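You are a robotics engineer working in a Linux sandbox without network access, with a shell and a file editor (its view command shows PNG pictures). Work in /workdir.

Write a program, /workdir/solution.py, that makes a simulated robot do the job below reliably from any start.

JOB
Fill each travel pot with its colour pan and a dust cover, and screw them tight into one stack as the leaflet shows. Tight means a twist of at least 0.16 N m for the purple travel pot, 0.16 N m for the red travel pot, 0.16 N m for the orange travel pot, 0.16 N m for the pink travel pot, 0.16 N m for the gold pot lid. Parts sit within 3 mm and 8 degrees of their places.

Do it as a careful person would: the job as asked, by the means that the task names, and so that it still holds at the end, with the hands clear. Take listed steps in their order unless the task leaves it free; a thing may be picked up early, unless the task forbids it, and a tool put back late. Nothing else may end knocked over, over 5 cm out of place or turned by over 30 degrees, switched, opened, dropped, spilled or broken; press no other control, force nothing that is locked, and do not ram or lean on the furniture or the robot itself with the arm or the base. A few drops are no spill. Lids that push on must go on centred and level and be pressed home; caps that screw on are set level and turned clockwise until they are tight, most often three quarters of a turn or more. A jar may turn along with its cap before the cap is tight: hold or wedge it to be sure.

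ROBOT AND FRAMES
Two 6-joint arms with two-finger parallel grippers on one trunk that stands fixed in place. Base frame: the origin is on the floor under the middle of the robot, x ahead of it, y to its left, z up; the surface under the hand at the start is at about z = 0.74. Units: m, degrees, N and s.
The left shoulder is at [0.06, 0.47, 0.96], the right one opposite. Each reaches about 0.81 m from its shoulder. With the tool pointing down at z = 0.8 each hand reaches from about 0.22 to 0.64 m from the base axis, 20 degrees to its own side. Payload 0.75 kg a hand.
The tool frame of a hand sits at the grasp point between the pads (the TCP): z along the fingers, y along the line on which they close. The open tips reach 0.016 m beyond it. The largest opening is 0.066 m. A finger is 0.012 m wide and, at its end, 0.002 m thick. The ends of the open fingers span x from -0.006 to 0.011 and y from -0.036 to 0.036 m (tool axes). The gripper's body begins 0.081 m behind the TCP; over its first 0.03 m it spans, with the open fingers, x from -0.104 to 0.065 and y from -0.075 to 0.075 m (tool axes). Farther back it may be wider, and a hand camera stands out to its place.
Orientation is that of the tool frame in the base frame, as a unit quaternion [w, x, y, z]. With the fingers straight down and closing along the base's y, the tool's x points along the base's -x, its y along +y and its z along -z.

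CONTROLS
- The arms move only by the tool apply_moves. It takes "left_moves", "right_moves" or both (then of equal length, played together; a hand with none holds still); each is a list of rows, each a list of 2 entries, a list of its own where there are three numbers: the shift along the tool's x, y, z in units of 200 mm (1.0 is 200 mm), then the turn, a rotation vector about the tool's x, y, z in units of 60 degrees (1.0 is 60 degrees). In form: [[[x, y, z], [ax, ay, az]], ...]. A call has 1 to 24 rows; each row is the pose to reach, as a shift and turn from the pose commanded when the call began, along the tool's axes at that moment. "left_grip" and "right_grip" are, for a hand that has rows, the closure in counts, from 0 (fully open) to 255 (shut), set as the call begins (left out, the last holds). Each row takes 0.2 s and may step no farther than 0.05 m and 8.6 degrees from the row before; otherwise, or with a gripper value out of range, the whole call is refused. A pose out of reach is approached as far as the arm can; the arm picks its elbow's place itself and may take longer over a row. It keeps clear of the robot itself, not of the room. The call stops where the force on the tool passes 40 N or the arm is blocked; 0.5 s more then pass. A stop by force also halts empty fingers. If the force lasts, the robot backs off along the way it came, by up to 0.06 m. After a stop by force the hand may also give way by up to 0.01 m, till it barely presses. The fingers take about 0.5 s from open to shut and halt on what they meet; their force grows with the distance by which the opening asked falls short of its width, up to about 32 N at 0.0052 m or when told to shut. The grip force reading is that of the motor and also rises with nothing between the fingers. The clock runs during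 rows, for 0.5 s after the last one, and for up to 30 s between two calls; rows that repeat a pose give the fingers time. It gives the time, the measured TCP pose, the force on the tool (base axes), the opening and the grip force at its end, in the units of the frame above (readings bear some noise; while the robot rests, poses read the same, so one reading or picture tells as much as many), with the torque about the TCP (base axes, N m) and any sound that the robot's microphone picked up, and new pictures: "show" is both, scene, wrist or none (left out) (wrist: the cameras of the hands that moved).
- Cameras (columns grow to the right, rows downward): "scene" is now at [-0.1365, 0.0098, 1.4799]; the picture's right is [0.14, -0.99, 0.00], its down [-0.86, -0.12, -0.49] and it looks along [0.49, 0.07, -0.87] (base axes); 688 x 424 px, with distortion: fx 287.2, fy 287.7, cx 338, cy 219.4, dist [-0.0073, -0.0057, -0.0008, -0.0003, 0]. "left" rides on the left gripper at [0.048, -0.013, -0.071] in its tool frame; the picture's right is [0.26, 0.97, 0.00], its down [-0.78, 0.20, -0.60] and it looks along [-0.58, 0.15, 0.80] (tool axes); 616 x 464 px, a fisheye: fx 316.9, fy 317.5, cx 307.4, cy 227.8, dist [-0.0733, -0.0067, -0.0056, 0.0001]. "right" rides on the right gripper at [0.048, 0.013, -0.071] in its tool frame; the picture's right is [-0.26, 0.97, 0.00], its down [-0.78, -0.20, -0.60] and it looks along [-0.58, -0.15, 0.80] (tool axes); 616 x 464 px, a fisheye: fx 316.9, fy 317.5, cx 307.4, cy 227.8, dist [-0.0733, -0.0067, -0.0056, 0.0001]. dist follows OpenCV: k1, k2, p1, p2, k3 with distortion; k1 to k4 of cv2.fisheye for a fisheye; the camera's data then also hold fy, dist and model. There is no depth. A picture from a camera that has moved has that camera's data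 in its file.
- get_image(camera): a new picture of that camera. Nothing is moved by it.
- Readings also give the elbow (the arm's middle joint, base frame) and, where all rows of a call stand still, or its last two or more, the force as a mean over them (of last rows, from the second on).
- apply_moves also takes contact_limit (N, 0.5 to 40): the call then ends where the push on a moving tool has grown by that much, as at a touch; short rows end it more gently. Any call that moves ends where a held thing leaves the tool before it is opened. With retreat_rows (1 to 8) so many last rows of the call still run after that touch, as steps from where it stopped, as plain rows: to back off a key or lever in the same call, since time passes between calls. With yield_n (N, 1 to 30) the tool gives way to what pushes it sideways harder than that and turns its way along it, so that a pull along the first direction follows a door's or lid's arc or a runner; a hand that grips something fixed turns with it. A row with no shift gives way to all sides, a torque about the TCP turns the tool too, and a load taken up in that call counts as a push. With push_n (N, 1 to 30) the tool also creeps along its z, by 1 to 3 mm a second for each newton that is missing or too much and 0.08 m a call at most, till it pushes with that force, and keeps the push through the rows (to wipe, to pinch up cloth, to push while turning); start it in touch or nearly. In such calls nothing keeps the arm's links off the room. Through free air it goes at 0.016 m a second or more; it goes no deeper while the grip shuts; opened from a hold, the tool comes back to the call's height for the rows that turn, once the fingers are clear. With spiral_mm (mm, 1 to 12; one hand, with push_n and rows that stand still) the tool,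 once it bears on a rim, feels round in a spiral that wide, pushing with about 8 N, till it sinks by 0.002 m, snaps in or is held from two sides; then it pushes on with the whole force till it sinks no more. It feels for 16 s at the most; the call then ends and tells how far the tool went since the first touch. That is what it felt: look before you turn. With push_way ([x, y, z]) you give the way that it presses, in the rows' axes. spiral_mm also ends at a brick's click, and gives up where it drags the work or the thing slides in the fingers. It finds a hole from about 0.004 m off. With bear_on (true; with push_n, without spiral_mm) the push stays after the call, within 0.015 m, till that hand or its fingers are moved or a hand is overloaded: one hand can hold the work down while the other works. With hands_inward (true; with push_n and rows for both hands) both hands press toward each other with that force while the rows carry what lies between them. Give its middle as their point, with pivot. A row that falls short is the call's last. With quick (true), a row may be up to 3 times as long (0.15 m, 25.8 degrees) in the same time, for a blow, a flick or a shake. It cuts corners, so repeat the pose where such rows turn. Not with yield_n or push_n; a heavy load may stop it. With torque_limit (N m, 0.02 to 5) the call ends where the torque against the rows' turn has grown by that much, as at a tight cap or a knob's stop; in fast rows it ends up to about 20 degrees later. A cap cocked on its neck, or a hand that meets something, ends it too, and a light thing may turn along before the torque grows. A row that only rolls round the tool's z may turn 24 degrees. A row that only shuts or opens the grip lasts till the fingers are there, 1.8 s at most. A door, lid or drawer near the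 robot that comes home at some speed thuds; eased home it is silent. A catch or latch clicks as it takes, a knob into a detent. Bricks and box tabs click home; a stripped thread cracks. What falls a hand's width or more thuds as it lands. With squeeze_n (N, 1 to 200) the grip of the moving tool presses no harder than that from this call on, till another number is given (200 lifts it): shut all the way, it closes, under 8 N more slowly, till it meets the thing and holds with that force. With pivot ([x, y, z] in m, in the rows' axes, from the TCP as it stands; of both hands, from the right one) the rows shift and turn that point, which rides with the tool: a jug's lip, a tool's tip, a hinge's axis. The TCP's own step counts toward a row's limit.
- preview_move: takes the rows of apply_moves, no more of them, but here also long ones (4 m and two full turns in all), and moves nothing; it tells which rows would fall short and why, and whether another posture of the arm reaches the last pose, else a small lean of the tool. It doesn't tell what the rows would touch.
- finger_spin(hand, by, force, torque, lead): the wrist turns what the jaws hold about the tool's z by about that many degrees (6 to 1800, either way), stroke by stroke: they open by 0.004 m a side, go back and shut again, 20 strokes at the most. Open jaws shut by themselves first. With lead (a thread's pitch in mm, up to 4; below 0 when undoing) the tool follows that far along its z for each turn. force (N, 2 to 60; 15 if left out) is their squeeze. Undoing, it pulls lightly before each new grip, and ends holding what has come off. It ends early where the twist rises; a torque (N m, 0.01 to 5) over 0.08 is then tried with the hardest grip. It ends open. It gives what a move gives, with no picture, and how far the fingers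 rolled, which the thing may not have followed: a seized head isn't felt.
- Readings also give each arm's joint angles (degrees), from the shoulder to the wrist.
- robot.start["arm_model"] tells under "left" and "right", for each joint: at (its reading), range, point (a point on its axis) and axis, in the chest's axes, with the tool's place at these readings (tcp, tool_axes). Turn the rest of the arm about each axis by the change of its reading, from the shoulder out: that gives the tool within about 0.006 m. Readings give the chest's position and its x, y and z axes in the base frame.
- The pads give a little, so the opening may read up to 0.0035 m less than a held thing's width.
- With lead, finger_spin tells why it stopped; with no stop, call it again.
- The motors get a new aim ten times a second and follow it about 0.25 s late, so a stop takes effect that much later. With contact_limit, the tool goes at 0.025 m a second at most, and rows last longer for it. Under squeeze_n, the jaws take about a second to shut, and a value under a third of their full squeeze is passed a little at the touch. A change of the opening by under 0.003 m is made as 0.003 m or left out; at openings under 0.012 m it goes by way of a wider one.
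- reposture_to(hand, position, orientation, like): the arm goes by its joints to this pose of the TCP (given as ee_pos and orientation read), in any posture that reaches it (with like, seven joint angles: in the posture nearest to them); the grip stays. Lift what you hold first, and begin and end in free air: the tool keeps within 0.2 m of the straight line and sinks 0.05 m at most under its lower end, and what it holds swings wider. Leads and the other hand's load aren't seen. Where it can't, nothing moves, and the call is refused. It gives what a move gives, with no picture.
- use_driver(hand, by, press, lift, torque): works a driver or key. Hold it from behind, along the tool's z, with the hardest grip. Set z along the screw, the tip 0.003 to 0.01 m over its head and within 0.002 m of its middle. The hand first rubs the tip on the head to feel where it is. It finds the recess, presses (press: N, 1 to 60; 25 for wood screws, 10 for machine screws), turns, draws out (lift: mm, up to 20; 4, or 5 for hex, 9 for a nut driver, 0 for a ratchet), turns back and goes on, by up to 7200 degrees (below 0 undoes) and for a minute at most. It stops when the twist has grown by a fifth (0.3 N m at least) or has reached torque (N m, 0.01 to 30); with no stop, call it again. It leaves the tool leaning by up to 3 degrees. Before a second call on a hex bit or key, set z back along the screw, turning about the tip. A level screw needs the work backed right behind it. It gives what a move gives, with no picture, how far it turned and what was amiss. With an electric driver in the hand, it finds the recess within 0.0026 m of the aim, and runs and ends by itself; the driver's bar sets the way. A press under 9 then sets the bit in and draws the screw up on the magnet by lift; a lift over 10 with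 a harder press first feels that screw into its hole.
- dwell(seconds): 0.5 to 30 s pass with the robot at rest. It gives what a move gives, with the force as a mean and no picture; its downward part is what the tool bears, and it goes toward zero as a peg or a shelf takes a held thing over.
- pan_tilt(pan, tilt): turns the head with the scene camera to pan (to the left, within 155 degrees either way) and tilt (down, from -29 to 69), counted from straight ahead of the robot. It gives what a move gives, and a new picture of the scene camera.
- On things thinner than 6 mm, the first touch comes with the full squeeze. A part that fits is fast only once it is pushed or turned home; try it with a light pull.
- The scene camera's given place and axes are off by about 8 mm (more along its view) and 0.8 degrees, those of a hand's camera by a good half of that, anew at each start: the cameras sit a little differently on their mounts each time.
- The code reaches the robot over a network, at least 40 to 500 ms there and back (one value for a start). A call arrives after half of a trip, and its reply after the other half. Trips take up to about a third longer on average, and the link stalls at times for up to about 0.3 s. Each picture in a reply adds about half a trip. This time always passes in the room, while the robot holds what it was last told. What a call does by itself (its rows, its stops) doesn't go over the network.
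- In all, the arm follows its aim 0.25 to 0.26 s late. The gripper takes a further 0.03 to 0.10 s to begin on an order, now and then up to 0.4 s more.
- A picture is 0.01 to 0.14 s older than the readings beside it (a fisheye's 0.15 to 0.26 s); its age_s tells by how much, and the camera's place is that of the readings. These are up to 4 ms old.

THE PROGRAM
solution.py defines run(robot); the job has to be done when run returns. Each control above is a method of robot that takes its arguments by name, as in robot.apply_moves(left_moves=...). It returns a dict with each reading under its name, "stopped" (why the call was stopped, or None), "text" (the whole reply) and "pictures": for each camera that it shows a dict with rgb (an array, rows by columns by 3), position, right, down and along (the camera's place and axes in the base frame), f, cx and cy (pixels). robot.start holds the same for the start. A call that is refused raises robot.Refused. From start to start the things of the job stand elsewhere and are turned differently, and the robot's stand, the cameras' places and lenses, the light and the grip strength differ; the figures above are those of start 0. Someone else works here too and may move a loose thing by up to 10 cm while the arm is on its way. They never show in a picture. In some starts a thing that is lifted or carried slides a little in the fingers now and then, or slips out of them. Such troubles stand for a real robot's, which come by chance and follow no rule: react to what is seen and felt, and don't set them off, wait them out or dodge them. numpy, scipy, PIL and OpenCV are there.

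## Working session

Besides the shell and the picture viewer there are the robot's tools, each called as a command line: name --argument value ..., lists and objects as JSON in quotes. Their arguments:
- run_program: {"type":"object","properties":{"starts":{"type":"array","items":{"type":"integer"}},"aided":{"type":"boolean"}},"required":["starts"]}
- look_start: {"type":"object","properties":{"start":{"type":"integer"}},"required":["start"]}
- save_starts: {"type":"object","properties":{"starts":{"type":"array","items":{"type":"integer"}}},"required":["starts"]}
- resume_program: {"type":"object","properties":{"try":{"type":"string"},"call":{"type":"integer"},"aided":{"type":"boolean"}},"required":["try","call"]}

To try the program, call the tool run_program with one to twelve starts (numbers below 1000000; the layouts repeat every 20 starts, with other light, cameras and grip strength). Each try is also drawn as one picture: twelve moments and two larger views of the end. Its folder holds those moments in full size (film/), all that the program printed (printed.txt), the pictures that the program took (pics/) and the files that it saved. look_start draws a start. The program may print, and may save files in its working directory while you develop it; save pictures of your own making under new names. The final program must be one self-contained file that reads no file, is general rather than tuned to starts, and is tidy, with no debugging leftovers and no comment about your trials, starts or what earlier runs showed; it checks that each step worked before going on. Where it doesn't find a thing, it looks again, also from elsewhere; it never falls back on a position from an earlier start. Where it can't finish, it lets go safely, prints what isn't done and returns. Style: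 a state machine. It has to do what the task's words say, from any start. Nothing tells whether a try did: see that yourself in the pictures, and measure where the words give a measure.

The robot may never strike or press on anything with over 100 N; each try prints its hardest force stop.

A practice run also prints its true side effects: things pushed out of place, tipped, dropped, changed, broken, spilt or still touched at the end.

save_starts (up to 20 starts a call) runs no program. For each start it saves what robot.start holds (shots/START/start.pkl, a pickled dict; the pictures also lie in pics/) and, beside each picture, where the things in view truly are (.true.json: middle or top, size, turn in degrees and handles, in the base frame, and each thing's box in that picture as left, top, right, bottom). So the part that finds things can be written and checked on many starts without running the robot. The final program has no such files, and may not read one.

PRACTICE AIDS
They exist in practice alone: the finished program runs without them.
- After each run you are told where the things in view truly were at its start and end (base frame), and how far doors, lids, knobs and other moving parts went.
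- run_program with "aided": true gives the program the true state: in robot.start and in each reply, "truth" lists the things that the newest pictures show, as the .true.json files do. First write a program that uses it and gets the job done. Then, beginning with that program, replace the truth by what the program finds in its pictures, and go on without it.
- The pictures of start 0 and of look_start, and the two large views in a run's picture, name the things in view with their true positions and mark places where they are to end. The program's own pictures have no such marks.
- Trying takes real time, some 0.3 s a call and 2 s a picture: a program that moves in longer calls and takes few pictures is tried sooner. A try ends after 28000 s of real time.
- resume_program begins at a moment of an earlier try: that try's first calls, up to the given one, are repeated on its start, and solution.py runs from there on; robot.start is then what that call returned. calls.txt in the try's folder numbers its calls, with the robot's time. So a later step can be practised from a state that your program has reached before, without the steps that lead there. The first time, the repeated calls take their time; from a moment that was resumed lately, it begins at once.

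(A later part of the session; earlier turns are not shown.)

```bash
cd /workdir && cat mk.sh && wc -l src/* dev/hook.py && cat src/a_arm.py
```

```text
#!/bin/sh
cd /workdir; cat src/a_*.py src/b_*.py src/c_*.py src/d_*.py "$@" > solution.py; python3 -c "import ast;ast.parse(open('solution.py').read())"; wc -l solution.py
  288 src/a_arm.py
  311 src/b_view.py
  203 src/c_bench.py
  387 src/d_job.py
   76 dev/hook.py
 1265 total
import cv2
import numpy as np
from scipy import ndimage

DEG, MM = np.pi / 180, 0.001
UP = np.array([0.0, 0.0, 1.0])
RISE = np.array([0.0, 0.0, 1.0, 0.0, 0.0])
TABLE = 0.74
JOINTS = [0, 1, 3, 4, 5, 6]
WRIST, REACH, OPEN, HOVER = 0.2, 0.592, 0.066, 0.048

# Balls (x, y, z, radius) that cover a finger, counted from its inner face, and the rest of the hand.
FINGER_BALLS = MM * np.array([[1 + side * x, y, z, radius] for side in (-1, 1) for x, y, z, radius in (
    (3, 1, 14, 2), (4, 3, 7, 3.5), (5, 5, -3, 5.5), (8, 10, -18, 9), (8, 16, -42, 14), (8, 31, -44, 13), (12, 25, -64, 19))])
BODY_BALLS = MM * np.array([[x, y, -97, 17] for x in (-20, 0, 20) for y in (-59, -30, 0, 30, 59)] + [
    [-83, -6, -108, 22], [-83, 6, -108, 22], [-55, 0, -112, 22], [47, -13, -79, 19], [47, 13, -79, 19], [45, 0, -103, 22],
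    [0, 0, -135, 45], [0, 0, -170, 45], [0, 0, -205, 45]])


def rot(vector):
    return cv2.Rodrigues(np.asarray(vector, float))[0]


def rotvec(matrix):
    v = 0.5 * np.array([matrix[2, 1] - matrix[1, 2], matrix[0, 2] - matrix[2, 0], matrix[1, 0] - matrix[0, 1]])
    s, c = np.linalg.norm(v), 0.5 * (np.trace(matrix) - 1)
    if c < -0.99:
        return cv2.Rodrigues(matrix)[0].ravel()
    return v if s < 1e-9 else v * np.arctan2(s, c) / s


def from_quaternion(q):
    v = np.asarray(q[1:], float)
    s = np.linalg.norm(v)
    return rot(v * 2 * np.arctan2(s, q[0]) / max(s, 1e-12))


def to_quaternion(matrix):
    v = rotvec(matrix)
    angle = np.linalg.norm(v)
    return [float(np.cos(angle / 2))] + (v * np.sin(angle / 2) / max(angle, 1e-12)).tolist()


def nearest_rotation(matrix):
    u, _, vt = np.linalg.svd(matrix)
    return u @ vt


def cross(a, b):
    return a[..., [1, 2, 0]] * b[..., [2, 0, 1]] - a[..., [2, 0, 1]] * b[..., [1, 2, 0]]


def unit(vectors):
    return vectors / np.linalg.norm(vectors, axis=-1, keepdims=True)


def apart(a, b):
    """Distance as seen from above."""
    return np.hypot(a[..., 0] - b[..., 0], a[..., 1] - b[..., 1])


class Trouble(Exception):
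    pass


class Hand:
    """One arm. A stance is [x, y, z, swing, tilt]: the true place of the TCP, the turn about the vertical
    counted from the line out of the shoulder, and the outward lean about the closing axis, in degrees."""

    def __init__(self, robot, name):
        self.robot, self.name = robot, name
        start = robot.start
        model = start["arm_model"][name]
        chest = np.array(start["chest position"])
        self.zero = np.array(model["at"])[JOINTS] * DEG
        self.limits = np.array(model["range"])[JOINTS] * DEG
        axes = np.array(model["axis"])[JOINTS]
        self.axes = axes / np.linalg.norm(axes, axis=1, keepdims=True)
        self.points = np.array(model["point"])[JOINTS] + chest
        self.tcp = np.array(model["tcp"]) + chest
        self.tool = nearest_rotation(np.array(model["tool_axes"]).T)
        self.shoulder = self.points[1]
        self.side = np.sign(self.shoulder[1])
        self.error = np.zeros(15)
        self.finger_fit = self.load = None
        self.play = np.zeros((6, 2))
        self.play_cov = np.tile(np.diag([0.15, 0.06]) ** 2 * DEG ** 2, (6, 1, 1))
        self.read(start)
        self.aim = self.q + self.band(self.q)[0] / 2
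        picture, (p, r) = start["pictures"][name], self.pose()
        lens = nearest_rotation(np.array([picture["right"], picture["down"], picture["along"]]).T)
        self.nominal_mount = r.T @ (picture["position"] - p), r.T @ lens

    def chain(self, q):
        turn, shift = np.eye(3), np.zeros(3)
        axes, points = np.empty((6, 3)), np.empty((6, 3))
        for j, angle in enumerate(q - self.zero):
            axes[j], points[j] = turn @ self.axes[j], turn @ self.points[j] + shift
            turn = turn @ rot(self.axes[j] * angle)
            shift = points[j] - turn @ self.points[j]
        return turn @ self.tcp + shift, turn @ self.tool, axes, points

    def solve(self, position, turn, q):
        for _ in range(25):
            p, r, axes, points = self.chain(q)
            miss = np.r_[position - p, 0.2 * rotvec(turn @ r.T)]
            if np.abs(miss).max() < 2e-6:
                return q
            jac = np.hstack([cross(axes, p - points), 0.2 * axes]).T
            step = np.linalg.solve(jac.T @ jac + 1e-7 * np.eye(6), jac.T @ miss)
            q = q + step * min(1.0, 0.35 / np.abs(step).max())
        raise Trouble("out of reach")

    def read(self, reply):
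        """Fuses the joint and pose readings, which bear independent noise."""
        self.reply = reply
        q = np.array(reply[self.name + "_joint angles"])[JOINTS] * DEG
        p, r, axes, points = self.chain(q)
        seen = from_quaternion(reply[self.name + "_orientation"])
        miss = np.r_[(reply[self.name + "_ee_pos"] - p) / 2e-4, rotvec(seen @ r.T) / 2e-3]
        jac = np.hstack([cross(axes, p - points) / 2e-4, axes / 2e-3]).T
        self.q = q + np.linalg.solve(jac.T @ jac + np.eye(6) / 6e-4 ** 2, jac.T @ miss)
        self.width = reply[self.name + "_gripper_width"]

    def pose(self, q=None):
        p, r, _, _ = self.chain((self.q if q is None else q) + self.error[:6])
        return p + self.error[6:9], r

    def mount(self, error=None):
        error = self.error[9:] if error is None else error
        return self.nominal_mount[0] + error[:3], rot(error[3:]) @ self.nominal_mount[1]

    def bearing(self, place):
        return np.arctan2(place[..., 1] - self.shoulder[1], place[..., 0] - self.shoulder[0])

    def attitude(self, stance):
        heading, tilt = self.bearing(stance) + stance[..., 3] * DEG, stance[..., 4:] * DEG
        out = np.stack([np.cos(heading), np.sin(heading), 0 * heading], axis=-1)
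        return np.stack([-np.cos(tilt) * out - np.sin(tilt) * UP, cross(UP, out), np.sin(tilt) * out - np.cos(tilt) * UP], axis=-1)

    def bringing(self, point, place, swing, tilt):
        """The stances that bring a point of the tool frame to a place."""
        stance = np.stack(np.broadcast_arrays(*np.moveaxis(place, -1, 0), swing, tilt), axis=-1)
        for _ in range(2):
            stance[..., :3] = place - self.attitude(stance) @ point
        return stance

    def stretch(self, stance):
        """The line from the shoulder to the wrist."""
        return stance[..., :3] - WRIST * self.attitude(stance)[..., 2] - self.shoulder - self.error[6:9]

    def reaches(self, stance):
        return np.linalg.norm(self.stretch(stance), axis=-1) < REACH

    def drawn_in(self, stance):
        """The stances, brought nearer to the shoulder where they are out of reach."""
        line = self.stretch(stance) * [1, 1, 0]
        share = np.sqrt((REACH + 0.006) ** 2 - self.stretch(stance)[..., 2:] ** 2) / np.linalg.norm(line, axis=-1, keepdims=True)
        return np.concatenate([stance[..., :3] - line * np.maximum(1 - share, 0), stance[..., 3:]], axis=-1)

    def balls(self, stance, width):
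        """Middles and radii of the balls that cover the hand and the foot of its load."""
        finger = FINGER_BALLS + [0, width / 2, 0, 0]
        balls = np.vstack([finger, finger * [1, -1, 1, 1], BODY_BALLS, *([self.load.balls()] if self.load else [])])
        return stance[..., None, :3] + balls[:, :3] @ np.swapaxes(self.attitude(stance), -1, -2), balls[:, 3]

    def stance(self):
        p, r = self.pose()
        swing = (np.arctan2(-r[0, 1], r[1, 1]) - self.bearing(p)) / DEG
        expected = self.side * self.q[5] / DEG
        swing = expected + (swing - expected + 180) % 360 - 180
        return np.r_[p, swing, np.arctan2(-r[2, 0], -r[2, 2]) / DEG]

    def joints(self, stance, near=None):
        if near is None:
            out = np.clip((np.linalg.norm(self.stretch(stance)) - 0.33) / 0.25, 0, 1)
            near = DEG * np.array([-self.side * self.bearing(stance) / DEG, 60 * out - 20, 130 - 60 * out, 0,
                                   70 - stance[4] - 25 * (stance[4] > 60), self.side * stance[3]])
        q = self.solve(stance[:3] - self.error[6:9], self.attitude(stance), near + self.error[:6]) - self.error[:6]
        if (q < self.limits[:, 0] + 2 * DEG).any() or (q > self.limits[:, 1] - 2 * DEG).any():
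            raise Trouble("a joint is at its end")
        return q

    def can_take(self, stance):
        """Whether the joints allow a stance, well away from the straight wrist."""
        try:
            return abs(self.joints(stance)[4]) > 20 * DEG
        except Trouble:
            return False

    def band(self, q):
        """Middle and half width of the dead band of each joint (aim minus angle); both grow with its load."""
        p, r, axes, points = self.chain(q)
        masses = np.array([1.4, 1.0, 1.1])
        centres = np.array([(points[1] + points[2]) / 2, (points[2] + points[4]) / 2, p - 0.125 * r[:, 2]])
        load = [masses[k:] @ cross(centres[k:] - points[j], -UP) @ axes[j] for k, j in enumerate((1, 2, 4))]
        middle = np.array([0, -1.12 * load[0], -0.9 * load[1], 0, -1.0 * load[2], 0])
        half = np.array([0.18, 0.12 + 0.72 * abs(load[0]), abs(load[1]), 0.17, 0.26, 0.18])
        return middle * DEG + self.play[:, 0], half * DEG + self.play[:, 1]

    def learn_play(self, miss, way):
        for j in np.flatnonzero(way * (abs(miss) < 1.0 * DEG)):
            self.play_cov[j] += np.diag([0.015, 0.004]) ** 2 * DEG ** 2
            row = np.array([1.0, way[j]])
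            gain = self.play_cov[j] @ row / (row @ self.play_cov[j] @ row + (0.12 * DEG) ** 2)
            self.play[j] += gain * miss[j]
            self.play_cov[j] -= np.outer(gain, row @ self.play_cov[j])

    def resume(self, reply, aim):
        self.read(reply)
        self.aim = aim
        if reply["stopped"] or "out of reach" in reply["text"]:
            self.aim = self.q.copy()
            self.play_cov[:, 0, 0] += (0.2 * DEG) ** 2
            raise Trouble(reply["stopped"] or "out of reach")

    def send(self, aims, width=None, picture=False):
        """Plays joint aims as rows, in as many calls as they need."""
        poses, steps = [self.chain(self.aim)[:2]], [self.aim]
        for aim in aims:
            (p0, r0), (p1, r1), last = poses[-1], self.chain(aim)[:2], steps[-1]
            count = int(max(np.linalg.norm(p1 - p0) / 0.045, np.linalg.norm(rotvec(r0.T @ r1)) / (8.0 * DEG))) + 1
            for k in range(1, count + 1):
                steps.append(last + (aim - last) * k / count)
                poses.append(self.chain(steps[-1])[:2])
        options = {} if width is None else {self.name + "_grip": round(255 * (1 - min(width / OPEN, 1)))}
        for batch in np.array_split(np.arange(1, len(steps)), (len(steps) + 22) // 24):
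            p0, r0 = poses[batch[0] - 1]
            options[self.name + "_moves"] = [[(r0.T @ (p - p0) / 0.2).tolist(), (rotvec(r0.T @ r) / (60 * DEG)).tolist()]
                                             for p, r in poses[batch[0]:batch[-1] + 1]]
            if picture and batch[-1] == len(steps) - 1:
                options["show"] = "wrist"
            self.resume(self.robot.apply_moves(**options), steps[batch[-1]])

    def grip(self, width, picture=False):
        self.send([self.aim], width, picture)

    def go(self, *stances, speed=0.15, free=True, **options):
        """Moves through stances with a gentle start and end. Each joint is led by its dead band, and is left in the
        middle of the band."""
        way_points = np.vstack([self.stance(), *stances])
        steps = np.diff(way_points, axis=0)
        lengths = np.r_[0, np.cumsum(np.maximum(np.linalg.norm(steps[:, :3], axis=1), np.linalg.norm(steps[:, 3:], axis=1) * speed / 36))]
        count = int(np.ceil(max(lengths[-1] / speed * 7, 16 * np.sqrt(lengths[-1]), 1)))
        begin, q, at, way, aims = self.q, self.q, self.q, np.zeros(6), []
        for t in np.arange(1, count + 1) / count:
            q = self.joints(np.array([np.interp(lengths[-1] * t * t * (3 - 2 * t), lengths, c) for c in way_points.T]), q)
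            middle, half = self.band(q)
            moves = np.abs(q - at) > 0.025 * DEG
            way, at = np.where(moves, np.sign(q - at), way), np.where(moves, q, at)
            aims.append(at + middle + way * half)
        self.send(aims + aims[-1:] * 2 + [at + middle], **options)
        if free:
            self.learn_play(at - self.q, way * (np.abs(self.q - begin) > 0.6 * DEG))

    def press(self, depth):
        """Bears straight down, as hard as the soft joints do at that depth below what is touched."""
        p, _, axes, points = self.chain(self.q)
        lever = cross(axes, p - points)[:, 2] * [0, 1, 1, 0, 0, 0]
        middle, half = self.band(self.q)
        aim = self.q + middle - lever * depth / (lever @ lever) - np.sign(lever * depth) * half * [0, 1, 0, 0, 0, 0]
        self.send([aim] * 2)

    def roll(self, angle, step=23):
        """Turns the last joint alone, clockwise as seen from above. Gives the degrees by which it stays behind."""
        count, way = int(np.ceil(abs(angle) / step)), np.sign(self.axes[5] @ self.tool[:, 2])
        rows = [[[0, 0, 0], [0, 0, float(angle / 60 * min(k / count, 1))]] for k in range(1, count + 2)]
        self.resume(self.robot.apply_moves(**{self.name + "_moves": rows}), self.aim + way * angle * DEG * np.eye(6)[5])
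        return way * (self.aim - self.q)[5] / DEG

    def settle(self, stance, sideways, upward, tries=5):
        """Goes to a stance and corrects until it is met."""
        for _ in range(tries):
            miss = self.pose()[0] - stance[:3]
            if np.linalg.norm(miss[:2]) < sideways and abs(miss[2]) < upward:
                return
            self.go(stance)

    def backed_off(self, stance, distance, rise=0.0):
        return stance + np.r_[rise * UP - distance * self.attitude(stance)[:, 2], 0, 0]

    def swing_to(self, stance):
        """A free move by the joints, which also makes the commanded pose known exactly."""
        q = self.joints(stance)
        aim = q + self.band(q)[0]
        p, r, _, _ = self.chain(aim)
        self.resume(self.robot.reposture_to(hand=self.name, position=p.tolist(), orientation=to_quaternion(r),
                                            like=np.insert(aim / DEG, 2, 0.0).tolist()), aim)
```

```bash
cd /workdir && cat src/b_view.py
```

```text
HUES = {"purple": (-100, -42), "pink": (-42, -6), "red": (-6, 10), "orange": (10, 29)}
WOOD = np.array([200.0, 160.0, 115.0])

# One finger in the tool frame as x, y beyond its inner face, z.
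FINGER_EDGES = MM * np.array([[[-2.14, 0.09, 14.2], [-27.22, 7.09, -55.9]], [[4.98, -0.14, 16.1], [-4.19, 0.13, 15.8]],
                              [[8.83, 3.4, 13.3], [15.36, 17.46, -19.1]]])
FINGER_OUTLINE = MM * np.array([[-4.5, 0, 16], [7, 0, 16.5], [9, 3.4, 13.3], [15.4, 17.5, -19], [18, 23, -33], [19, 41, -34],
                                [21, 44, -47], [5, 60, -80], [-33, 8, -72]])


def circle(radius, height, count):
    angle = np.arange(count) * 2 * np.pi / count
    return np.stack([radius * np.cos(angle), radius * np.sin(angle), np.full(count, height)], axis=1)


def sample(image, pixels):
    grid = np.atleast_3d(pixels.astype(np.float32)) if pixels.ndim == 3 else pixels.astype(np.float32)[None]
    values = cv2.remap(image, grid, None, cv2.INTER_LINEAR)
    return values if pixels.ndim == 3 else values[0]


def wooden(hue, saturation, value):
    return (abs(hue - 32) < 7) & (abs(saturation - 0.42) < 0.14) & (value > 0.4)


def lattice(span, way, other_span, other_way, step=0.0008):
    a, b = np.meshgrid(np.arange(-span, span, step), np.arange(-other_span, other_span, step))
    return np.outer(a, way) + np.outer(b, other_way)


def upright(axis):
    """A frame whose third axis is the given one."""
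    side = unit(cross(axis, np.array([1.0, 0, 0])))
    return np.array([cross(side, axis), side, axis]).T


class Shape:
    """A round part in mm: its solid rings (inner and outer radius, bottom, top), the circles that show as edges
    (radius, height, and +1, -1 or 0 for the near, the far or both sides), circles that lie on its paint, and its
    grip (width, height of the fingertips, and how far above them the pads bear)."""

    def __init__(self, solids, edges, paint, grip, bright_rim=False):
        self.width, self.tips, self.bearing = MM * np.array(grip)
        self.opening = min(self.width + 0.016, OPEN)
        self.solids = MM * np.array(solids)
        self.edges = [(MM * radius, MM * height, side) for radius, height, side in edges]
        self.paint = np.vstack([circle(MM * radius, MM * height, 32) for radius, height in paint])
        self.bright_rim = bright_rim
        self.radius, self.height = self.solids[:, 1].max(), self.solids[:, 3].max()

    def visible(self, points, eye):
        along = points[:, None] + unit(eye - points)[:, None] * np.arange(1, 45)[:, None] * MM
        radial, height = np.hypot(along[..., 0], along[..., 1]), along[..., 2]
        hidden = [(radial > a) & (radial < b) & (height > c) & (height < d) for a, b, c, d in self.solids]
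        return ~np.any(hidden, axis=(0, 2))

    def outline(self, eye, count):
        points = np.vstack([circle(radius, height, count) for radius, height, _ in self.edges])
        sides = np.repeat([side for _, _, side in self.edges], count)
        facing = (unit(points[:, :2]) * unit(eye - points)[:, :2]).sum(axis=1)
        return points[self.visible(points, eye) & (sides * facing >= 0.1 * abs(sides))]


POT_SOLIDS = [(0, 24.9, 0, 24.5), (19.25, 21.8, 0, 31.3)]
POT_OUTSIDE = [(21.8, 31.3, -1), (24.9, 24.5, -1), (24.9, 0, 1)]
POT = Shape(POT_SOLIDS, [(19.25, 31.3, 0)] + POT_OUTSIDE, [(20.5, 31.3), (24.45, 8), (24.45, 16)], (49.8, 4, 12))
BALM = Shape(POT_SOLIDS, [(19.0, 28.5, -1), (19.25, 31.3, 1)] + POT_OUTSIDE, [(21.8, 28), (23, 24.6), (24.45, 16)], (49.8, 4, 12))
SHOULDER = Shape(POT_SOLIDS[:1], [(24.9, 24.5, 0)], [(23, 24.6)], (49.8, 4, 12))
PAN = Shape([(0, 18, 0, 10.5)], [(17.6, 10.5, 0)], [(14, 10.5)], (36, 5, 4), bright_rim=True)
COVER = Shape([(0, 18.55, 0, 1), (0, 6, 0, 10)], [(18.55, 1, 0)], [(15, 1)], (11, 3.5, 4))
LID = Shape([(0, 25, 0, 13)], [(24.5, 13, 0), (25, 0, 1)], [(21, 13), (10, 13)], (50, 3, 6))


class Fit:
    """Where a picture shows a part: the middle of its foot, its axis and how well its edges agree."""

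    def __init__(self, view, shape, place, axis, support, information):
        self.view, self.shape, self.place, self.axis, self.support = view, shape, place, axis, support
        position, turn = view.camera()
        self.name, self.seen = None, turn.T @ (place - position)
        way, distance = unit(self.seen), np.linalg.norm(self.seen)
        pixel = distance / view.focal[0]
        spread = np.linalg.inv(turn.T @ information @ turn + np.eye(3) / 0.05 ** 2) + (0.25 * pixel) ** 2 * np.eye(3)
        spread += (0.35 * pixel * distance / shape.radius) ** 2 * np.outer(way, way)
        self.weight = np.linalg.cholesky(np.linalg.inv(spread)).T


class View:
    """A picture of a hand's camera with the joint angles at which it was taken."""

    def __init__(self, hand):
        picture = hand.reply["pictures"][hand.name]
        self.hand, self.q, self.width = hand, hand.q.copy(), hand.width
        self.focal = np.array([picture["f"], picture["fy"]])
        self.centre = np.array([picture["cx"] + 0.9, picture["cy"] + 0.3])
        self.dist = picture["dist"]
        self.image = cv2.GaussianBlur(picture["rgb"].astype(np.float32), (0, 0), 0.7)
        hue, saturation, value = cv2.split(cv2.cvtColor(self.image / 255, cv2.COLOR_RGB2HSV))
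        wood = (abs(hue - 32) < 9) & (abs(saturation - 0.38) < 0.16) & (value > 0.45)
        self.gain = WOOD / np.median(self.image[wood], axis=0) if wood.sum() > 3000 else np.ones(3)
        self.mask_fingers()

    def camera(self):
        (p, r), (offset, turn) = self.hand.pose(self.q), self.hand.mount()
        return p + r @ offset, r @ turn

    def pixels(self, points, camera=None):
        position, turn = camera or self.camera()
        local = (points - position) @ turn
        radial = np.hypot(local[..., 0], local[..., 1]) + 1e-12
        angle = np.minimum(np.arctan2(radial, local[..., 2]), 1.35)
        bent = angle * np.polyval(np.r_[self.dist[::-1], 1], angle * angle)
        return local[..., :2] * (bent / radial)[..., None] * self.focal + self.centre

    def finger_points(self, points):
        moved = points + [0, self.width / 2, 0]
        return np.array([moved, moved * [1, -1, 1]])

    def mask_fingers(self):
        mask = np.zeros(self.image.shape[:2], np.uint8)
        cv2.circle(mask, tuple(self.centre.astype(int).tolist()), 300, 1, -1)
        share = np.linspace(0, 1, 8)[:, None]
        ring = FINGER_OUTLINE[:, None] * (1 - share) + np.roll(FINGER_OUTLINE, -1, axis=0)[:, None] * share
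        for finger in self.finger_points(ring.reshape(-1, 3)):
            cv2.fillPoly(mask, [np.round(self.pixels(finger, self.hand.mount())).astype(np.int32)], 0)
        self.mask = cv2.erode(mask, np.ones((9, 9)), borderValue=0).astype(np.float32)

    def shows(self, pixels):
        return sample(self.mask, pixels) > 0.99

    def colours(self, rgb):
        """Hue, saturation and value with the table's wood as the reference for cast and exposure."""
        hsv = cv2.cvtColor(np.float32(rgb * self.gain / 255).reshape(-1, 1, 3), cv2.COLOR_RGB2HSV).reshape(np.shape(rgb))
        return (hsv[..., 0] + 120) % 360 - 120, hsv[..., 1], hsv[..., 2]

    def normals(self, points, tangents, camera):
        pixels = self.pixels(points, camera)
        along = unit(self.pixels(points + 1e-4 * tangents, camera) - pixels)
        return pixels, along[:, ::-1] * [-1, 1]

    def edges(self, pixels, normals, reach, ridge=False):
        """Offset along each normal to the nearest strong edge or bright line, and its strength."""
        steps = np.arange(-reach - 1, reach + 1.01, 0.5)
        lines = sample(self.image, pixels[:, None] + normals[:, None] * steps[:, None])
        if ridge:
            pale = lines.min(axis=2)
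            response = 2 * pale[:, 2:-2] - 0.5 * (pale[:, :-4] + pale[:, 4:])
            response = (response - response.min(axis=1, keepdims=True)) / 2
        else:
            response = np.linalg.norm(lines[:, 3:-1] - lines[:, 1:-3], axis=2)
        steps = steps[2:-2]
        before, middle, after = response[:, :-2], response[:, 1:-1], response[:, 2:]
        peaks = middle * (middle >= before) * (middle >= after)
        best = np.arange(len(pixels)), np.argmax(peaks * np.exp(-0.5 * (steps[1:-1] / reach) ** 2), axis=1)
        bend = np.minimum(before[best] - 2 * middle[best] + after[best], -1e-6)
        return steps[1:-1][best[1]] + 0.25 * np.clip((before[best] - after[best]) / bend, -1, 1), peaks[best]

    def fit(self, shape, place, axis=UP, spread=(0.01, 0.01, 0.003), lean=1e-4, reaches=(3, 2, 2)):
        """Fits a part's edges, starting from a guess that is good to the given spread and lean."""
        camera, frame = self.camera(), upright(axis)
        count = int(np.clip(9 / np.linalg.norm(place - camera[0]), 28, 90))
        prior = np.diag(1 / np.r_[spread, lean, lean] ** 2)
        state = np.zeros(5)
        for reach in reaches:
            turn, foot = rot(frame[:, :2] @ state[3:]) @ frame, place + state[:3]
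            local = shape.outline(turn.T @ (camera[0] - foot), count)
            arms = local @ turn.T
            pixels, normals = self.normals(foot + arms, unit(cross(turn[:, 2], arms)), camera)
            offsets, strengths = self.edges(pixels, normals, reach, shape.bright_rim)
            shown = self.shows(pixels)
            if shown.mean() < 0.3:
                return None
            slope = np.stack([((self.pixels(foot + arms + step, camera) - pixels) * normals).sum(axis=1) / 1e-5
                              for step in 1e-5 * np.eye(3)], axis=1)
            jac = np.hstack([slope, cross(arms, slope) @ frame[:, :2]])
            found, step = shown & (strengths > 4), np.zeros(5)
            for scale in (reach, reach / 2, reach / 4, reach / 4):
                weights = found / (1 + ((offsets - jac @ step) / scale) ** 2) / 0.7 ** 2
                normal = jac.T @ (jac * weights[:, None])
                step = np.linalg.solve(normal + prior, jac.T @ (weights * offsets) - prior @ state)
            state += step
        support = (found & (abs(offsets - jac @ step) < 0.9)).sum() / max(shown.sum(), 0.6 * len(shown))
        return Fit(self, shape, place + state[:3], rot(frame[:, :2] @ state[3:]) @ axis, support, normal[:3, :3])

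    def search(self, shape, place, shifts, axis=UP):
        """Tries a part at shifted places, and gives the one where its outline lies best on the picture's edges."""
        camera, frame = self.camera(), upright(axis)
        arms = shape.outline(frame.T @ (camera[0] - place), 36) @ frame.T
        normals = 1.5 * self.normals(place + arms, unit(cross(axis, arms)), camera)[1]
        pixels = self.pixels(place + shifts[:, None] + arms, camera)
        outside, inside, shown = sample(self.image, pixels + normals), sample(self.image, pixels - normals), self.shows(pixels)
        if shape.bright_rim:
            contrast = 2 * sample(self.image, pixels).min(axis=2) - outside.min(axis=2) - inside.min(axis=2)
        else:
            contrast = np.linalg.norm(outside - inside, axis=2)
        scores = (np.clip(contrast, 0, 40) * shown).sum(axis=1) / np.maximum(shown.sum(axis=1), 0.6 * len(arms))
        return place + shifts[scores.argmax()]

    def locate(self, shape, place, span, height_spread=0.0015):
        """Fits an upright part that stands within a span of a place."""
        place = self.search(shape, place, lattice(span, np.eye(3)[0], span, np.eye(3)[1]))
        return self.fit(shape, place, spread=(0.003, 0.003, height_spread), reaches=(3, 2, 2))

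    def hide(self, shape, place, axis):
        """Takes a held part out of the picture."""
        points = np.vstack([circle(outer + 0.0015, height, 24) for _, outer, *heights in shape.solids for height in heights])
        cv2.fillConvexPoly(self.mask, cv2.convexHull(np.int32(self.pixels(place + points @ upright(axis).T))), 0)

    def keep_within(self, points):
        inside = cv2.fillConvexPoly(np.zeros_like(self.mask), np.int32(np.round(self.pixels(points))), 1)
        self.mask *= inside

    def paint(self, shape, place, points):
        """Hue, saturation and value at those points of a part that can be seen."""
        pixels = self.pixels(place + points)
        seen = shape.visible(points, self.camera()[0] - place) & self.shows(pixels)
        return [channel[seen] for channel in self.colours(sample(self.image, pixels))]

    def name_of(self, shape, place):
        """The part that a shape standing at this place would be by its colours, if any."""
        hue, saturation, value = self.paint(shape, place, shape.paint)
        if len(hue) < 14:
            return None
        if shape is LID:
            matches = {"lid": ((hue > 37) & (hue < 70) & (value > 0.55)) | (value > 1.1)}
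        elif shape is COVER:
            matches = {"cover": (saturation < 0.2) & (value > 0.75)}
        elif shape is BALM:
            middle = self.paint(shape, place, circle(0.007, 0.029, 12))[2]
            matches = {"black pot": (value < 0.5) & (saturation < 0.6) & (middle.sum() > 0.7 * len(middle))}
        else:
            typical = np.percentile(hue[:16], 30) + 25 * min(np.median(saturation) - 0.5, 0)
            matches = {colour + (" pot" if shape is POT else " pan"):
                       (abs(hue - typical) < 45) & (saturation > (0.52 if colour == "orange" else 0.16))
                       & ~wooden(hue, saturation, value) for colour, (low, high) in HUES.items() if low <= typical < high}
        return next((name for name, match in matches.items() if match.mean() > 0.75), None)

    def on_wood(self, shape, place):
        around = wooden(*self.paint(shape, place, circle(shape.radius + 0.006, 0, 32)))
        return len(around) >= 8 and around.mean() >= 0.4

    def detect(self, shapes=(POT, BALM, PAN, COVER, LID), height_spread=0.002):
        """Finds the parts that stand on the table by their round tops, seen from straight above."""
        position = self.camera()[0]
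        cell, level = 0.0015, TABLE + 0.015
        half = min(1.3 * (position[2] - level), 0.36)
        span = np.arange(-half, half, cell)
        grid = np.dstack([*np.meshgrid(position[0] + span, position[1] + span), np.full((len(span),) * 2, level)])
        pixels = self.pixels(grid)
        usable = np.float32(self.shows(pixels) & (np.hypot(span, span[:, None]) < half))
        plan = sample(self.image, pixels)
        gx, gy = cv2.Sobel(plan, -1, 1, 0) / 8, cv2.Sobel(plan, -1, 0, 1) / 8
        norm = usable / ((gx * gx + gy * gy).sum(axis=2) + 6.0 ** 2)
        fields = (gx * gx - gy * gy).sum(axis=2) * norm, 2 * (gx * gy).sum(axis=2) * norm
        rows, columns = np.mgrid[-24:25, -24:25]
        angle, fits = 2 * np.arctan2(rows, columns), []
        for shape in shapes:
            radius, height, _ = shape.edges[0]
            scale = (position[2] - level) / (position[2] - TABLE - height)
            ring = np.exp(-0.5 * ((np.hypot(rows, columns) - radius * scale / cell) / 0.8) ** 2)
            ring /= ring.sum()
            score = cv2.filter2D(fields[0], -1, ring * np.cos(angle)) + cv2.filter2D(fields[1], -1, ring * np.sin(angle))
            score /= np.maximum(cv2.filter2D(usable, -1, ring), 0.7)
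            for top in grid[(score > 0.3) & (score == cv2.dilate(score, np.ones((13, 13))))]:
                place = position + (top - position) / scale - UP * height
                fit = self.name_of(shape, place) and self.on_wood(shape, place) and self.fit(shape, place, spread=(0.01, 0.01, height_spread))
                if fit and fit.support > 0.6:
                    fit.name = self.name_of(shape, fit.place)
                    fits += [fit] * bool(fit.name)
        kept = []
        for fit in sorted(fits, key=lambda f: -f.support - f.shape.radius / 0.02):
            if all(np.linalg.norm(fit.place - other.place) > 0.03 for other in kept):
                kept.append(fit)
        return kept


def fit_mount(hand, views):
    """Finds how the camera sits on the hand from the edges of the fingers."""
    share = [np.linspace(0, 1, count)[:, None] for count in (14, 5, 12)]
    points = np.vstack([a + (b - a) * t for (a, b), t in zip(FINGER_EDGES, share)])
    ahead = np.vstack([a + (b - a) * (t + 0.01) for (a, b), t in zip(FINGER_EDGES, share)])
    view = views[0]
    points, ahead = view.finger_points(points).reshape(-1, 3), view.finger_points(ahead).reshape(-1, 3)
    tangents = unit(ahead - points)
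    grey = np.minimum(np.max([v.image.max(axis=2) for v in views], axis=0), 130)
    pixels, normals = view.normals(points, tangents, hand.nominal_mount)
    middles = view.pixels(view.finger_points(FINGER_EDGES.mean(axis=(0, 1))), hand.nominal_mount)
    outward = normals * np.sign(((pixels - np.repeat(middles, len(points) // 2, axis=0)) * normals).sum(axis=1))[:, None]
    shifts = MM * np.mgrid[-12:13:1.5, -12:13:1.5, -12:13:1.5].reshape(3, -1).T
    trials = view.pixels(points - shifts[:, None], hand.nominal_mount)
    contrast = (sample(grey, trials + 3 * outward) - sample(grey, trials - 3 * outward)).mean(axis=1)
    error = np.r_[shifts[contrast.argmax()], 0, 0, 0]
    expected, prior = np.array([0, 0, 0, -0.006, -0.002, 0]), np.diag(1 / np.repeat([0.004, 0.005], 3) ** 2)
    for reach in (6, 4, 3, 3):
        pixels, normals = view.normals(points, tangents, hand.mount(error))
        found = np.array([v.edges(pixels, normals, reach) for v in views])
        offsets = np.array([np.median(o[s >= np.median(s)]) for o, s in found.transpose(2, 1, 0)])
        jac = np.stack([((view.pixels(points, hand.mount(error + step)) - pixels) * normals).sum(axis=1) / 1e-6
                        for step in 1e-6 * np.eye(6)], axis=1)
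        step = np.zeros(6)
        for scale in (reach, reach / 3, reach / 6):
            weights = 1 / (1 + ((offsets - jac @ step) / scale) ** 2) / 0.6 ** 2
            normal = jac.T @ (jac * weights[:, None]) + prior
            step = np.linalg.solve(normal, jac.T @ (weights * offsets) - prior @ (error - expected))
        error += step
    hand.error[9:], hand.finger_fit = error, (error, normal)
    for v in views:
        v.mask_fingers()
    return np.median(abs(offsets - jac @ step))
```

```bash
cd /workdir && cat src/c_bench.py
```

```text
TILTS = (0, 8, 15, 21, 27, 33, 39, 45)


def group(fits, radius):
    """Groups the sightings of the same part."""
    groups = []
    for fit in sorted(fits, key=lambda f: -f.support):
        for members in groups:
            if members[0].name == fit.name and np.linalg.norm((members[0].place - fit.place)[:2]) < radius:
                members.append(fit)
                break
        else:
            groups.append([fit])
    return groups


def calibrate(hands, groups, scales):
    """Adjusts the joint offsets, base shift and camera mount of both arms until all sightings of each part agree.
    Each picture may be off a little on its own. Returns the places of the parts and the median misfit."""
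    views = list(dict.fromkeys(fit.view for members in groups for fit in members))
    first_place, first_view = 30, 30 + 2 * len(groups)
    spread = np.r_[np.tile(np.r_[DEG * np.array([2, 2, 2, 4, 3, 4]), [0.003] * 3, np.ones(6)], 2), np.ones(2 * len(groups)),
                   np.tile(np.repeat([0.0003, 0.0014], 3), len(views))]
    state = np.r_[hands[0].error, hands[1].error, np.ravel([np.median([f.place[:2] for f in g], axis=0) for g in groups]),
                  np.zeros(6 * len(views))]
    expected, prior = np.zeros(len(state)), np.diag(1 / spread ** 2)
    expected[first_place:first_view] = state[first_place:first_view]
    for k, hand in enumerate(hands):
        mount = slice(15 * k + 9, 15 * k + 15)
        expected[mount], prior[mount, mount] = hand.finger_fit
    for scale in scales:
        normal, gradient, misfits = prior.copy(), prior @ (state - expected), []
        frames = {view: (view.camera(), view.hand.chain(view.q + view.hand.error[:6])) for view in views}
        for number, members in enumerate(groups):
            spot = first_place + 2 * number + np.arange(2)
            place = np.r_[state[spot], TABLE]
            for fit in members:
                (position, turn), (_, tool, axes, points) = frames[fit.view]
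                own = first_view + 6 * views.index(fit.view) + np.arange(6)
                line = place - position
                loose = np.vstack([np.eye(3), cross(np.eye(3), line)]).T
                moves = np.vstack([cross(axes, place - points - fit.view.hand.error[6:9]), np.eye(3), tool.T, cross(tool.T, line)]).T
                jac = fit.weight @ turn.T @ np.hstack([-moves, np.eye(3)[:, :2], -loose])
                miss = fit.weight @ (turn.T @ (line - loose @ state[own]) - fit.seen)
                columns = np.r_[15 * hands.index(fit.view.hand) + np.arange(15), spot, own]
                weight = 1 / (1 + miss @ miss / scale ** 2)
                normal[np.ix_(columns, columns)] += weight * jac.T @ jac
                gradient[columns] += weight * jac.T @ miss
                misfits.append(np.linalg.norm(miss))
        state -= np.linalg.solve(normal, gradient)
        hands[0].error, hands[1].error = state[:15].copy(), state[15:30].copy()
    return [np.r_[xy, TABLE] for xy in state[first_place:first_view].reshape(-1, 2)], np.median(misfits)


class Part:
    def __init__(self, name, shape, place, height=None):
        self.name, self.shape, self.place, self.height = name, shape, place, height or shape.height


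class Load:
    """A part in a hand: its foot and its axis in the tool frame."""

    def __init__(self, hand, part, foot, axis=UP):
        position, turn = hand.pose()
        self.part, self.foot, self.axis = part, turn.T @ (foot - position), turn.T @ axis

    def tilt(self):
        """The tilt of the hand at which the part is level."""
        return np.arctan2(-self.axis[0], -self.axis[2]) / DEG

    def balls(self):
        ring = np.vstack([circle(self.part.shape.radius - 0.005, 0.005, 10), [0, 0, 0.005]])
        return np.c_[self.foot + ring @ upright(self.axis).T, np.full(len(ring), 0.005)]


class Bench:
    """The loose parts, the bare wood, and the room that all other things leave. Wherever a picture shows wood,
    the line of sight is free."""

    CORNER, CELL = np.array([0.1, -0.7, TABLE]), np.array([0.005, 0.005, 0.01])

    def __init__(self, views, parts):
        self.parts = parts
        cells = self.CORNER + self.CELL * np.moveaxis(np.mgrid[:160, :280, :1], 0, -1)[:, :, 0]
        heights = np.full(cells.shape[:2], 0.13)
        for view in views:
            wood = cv2.erode(np.float32(wooden(*view.colours(view.image))) * view.mask, np.ones((3, 3)))
            for level in np.arange(0, 0.13, 0.01):
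                heights[(sample(wood, view.pixels(cells + level * UP)) > 0.99) & (heights > level)] = level
        for part in parts:
            heights[apart(cells, part.place) < part.shape.radius + 0.012] = 0
        heights = ndimage.grey_opening(heights, size=(3, 3))
        near, right = np.min([part.place[:2] for part in parts], axis=0)
        left = cells[0, (heights[cells[:, 0, 0] > near] == 0).sum(axis=0) > 30, 1].max()
        standing = ndimage.distance_transform_edt(heights == 0) * self.CELL[0] > 0.034
        standing &= (cells[..., 0] > near) & (cells[..., 1] > right - 0.03) & (cells[..., 1] < left)
        self.spots = cells[::2, ::2][standing[::2, ::2]]
        heights[(cells[..., 0] < near - 0.02) | (cells[..., 1] > left - 0.01)] = 0
        blobs, _ = ndimage.label(heights > 0.125)
        leaflets = ndimage.binary_dilation((blobs > 0) & (np.bincount(blobs.ravel())[blobs] > 400), iterations=4) & (heights > 0)
        heights[leaflets] = np.minimum(1.4 * self.CELL[0] * np.cumsum(leaflets, axis=0), 0.23)[leaflets]
        heights[cells[..., 0] < 0.165] = 0.09
        self.heights = heights
        self.field = ndimage.distance_transform_edt(np.arange(32) * self.CELL[2] >= heights[..., None], sampling=self.CELL)

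    def named(self, name):
        return [part for part in self.parts if part.name == name]

    def others(self, *parts):
        return [part for part in self.parts if part not in parts]

    def room(self, hand, stances, width, parts):
        """How far the hand keeps from the surroundings and the given parts."""
        points, radii = hand.balls(stances, width)
        gaps = ndimage.map_coordinates(self.field, np.moveaxis((points - self.CORNER) / self.CELL, -1, 0), order=1, mode="nearest")
        for part in parts:
            beside, above = apart(points, part.place) - part.shape.radius, points[..., 2] - TABLE - part.height
            gaps = np.minimum(gaps, np.hypot(np.maximum(beside, 0), np.maximum(above, 0)))
        return (gaps - radii).min(axis=-1)

    def sightings(self, view, stack):
        """What a picture shows on the table, apart from the stack and what it hides."""
        eye, found = view.camera()[0], []
        for fit in view.detect():
            line = fit.place + fit.shape.height * UP + np.linspace(0, 1, 60)[:, None] * (eye - fit.place - fit.shape.height * UP)
            if not (stack and ((apart(line, stack.place) < 0.03) & (line[:, 2] < TABLE + stack.height + 0.015)).any()):
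                found.append(fit)
        return found

    def route(self, hand, goal, parts):
        """The lowest arch to a stance that keeps clear of everything."""
        share = (1 - np.cos(np.linspace(0, np.pi, 41)))[:, None] / 2
        line = hand.stance() * (1 - share) + goal * share
        best = -np.inf, None
        for height in np.arange(0, 0.2, 0.01):
            path = hand.drawn_in(line + RISE * height * np.sin(np.pi * share).clip(0) ** 0.35)
            room = self.room(hand, path, hand.width if hand.load else OPEN, parts)
            ends = [room[end] + 0.2 * np.linalg.norm(path[:, :3] - path[end, :3], axis=1) for end in (0, -1)]
            spare = (room - np.minimum(np.minimum(*ends), 0.015)).min()
            if spare > best[0]:
                best = spare, path[1:]
            if spare > -0.002:
                break
        return best[1]

    def grasp(self, hand, shape, place, tilt, parts):
        """Cost and stance of the best grip on a part at a place with a given tilt."""
        swings = np.arange(-150.0, 151, 10)
        stances = gripping(hand, shape, place, swings, tilt)
        usable = hand.reaches(stances) & hand.reaches(stances + HOVER * RISE)
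        if not usable.any():
            return np.inf, None
        stances = stances[usable]
        column = stances[:, None] + RISE * HOVER * np.array([[0], [0.4]])
        room = np.minimum(self.room(hand, column, shape.opening, parts).min(axis=1), self.room(hand, stances + HOVER * RISE, OPEN, parts))
        costs = tilt / 25 + abs(stances[:, 3]) / 400 + (np.maximum(0.014 - room, 0) / 0.007) ** 2
        for k in np.argsort(costs)[:4]:
            if room[k] > 0.002 and hand.can_take(stances[k]):
                return costs[k], stances[k]
        return np.inf, None

    def best_grasp(self, hands, shape, place, parts):
        return min(self.grasp(hand, shape, place, tilt, parts)[0] for hand in hands for tilt in TILTS)

    def plan_move(self, hands, part, spots, costs, further=lambda spot: 0):
        """The cheapest way to carry a part to one of the spots: hand, grip, spot and the swing there."""
        others, best = self.others(part), (np.inf, None)
        for hand in hands:
            for tilt in TILTS:
                cost, stance = self.grasp(hand, part.shape, part.place, tilt, others)
                within = np.flatnonzero(hand.reaches(gripping(hand, part.shape, spots, 0, tilt) + HOVER * RISE))
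                for k in within[np.argsort(costs[within])][:40:5]:
                    if cost + costs[k] < best[0]:
                        more, there = self.grasp(hand, part.shape, spots[k], tilt, others)
                        total = cost + costs[k] + more + further(spots[k])
                        best = min(best, (total, there is not None and (hand, stance, spots[k], there[3])), key=lambda option: option[0])
        return best[1]

    def free_spots(self, part, site):
        """Spots where a part can stand clear of the site, with a cost for distance and crowding."""
        gaps = np.min([apart(self.spots, other.place) - other.shape.radius for other in self.others(part)], axis=0) - part.shape.radius
        free = (gaps > 0.016) & (apart(self.spots, site) > 0.1)
        return self.spots[free], 3 * apart(self.spots[free], part.place) + 25 * np.maximum(0.04 - gaps[free], 0)

    def hold_height(self, hand, place, parts, lowest=0.0):
        """The lowest height at which a level hand gets at the stack."""
        for height in np.arange(max(lowest, TABLE + 0.08), TABLE + 0.125, 0.005):
            way = np.array([hand.backed_off(holding(hand, place, height), back, max(back - 0.04, 0)) for back in np.arange(0, 0.09, 0.02)])
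            if self.room(hand, way, OPEN, parts).min() > 0.006 and hand.can_take(way[0]) and hand.can_take(way[-1]):
                return height
        return np.inf


def gripping(hand, shape, foot, swing, tilt):
    height = shape.tips + shape.bearing * np.cos(tilt * DEG) + 0.004 * np.sin(tilt * DEG)
    return hand.bringing(np.array([0, 0, 0.016 - shape.bearing]), foot + height * UP, swing, tilt)


def holding(hand, place, height):
    """The stance in which a level hand holds the stack."""
    return hand.bringing(np.array([0, 0, 0.005]), np.r_[place[:2], height], 0, 90)
```

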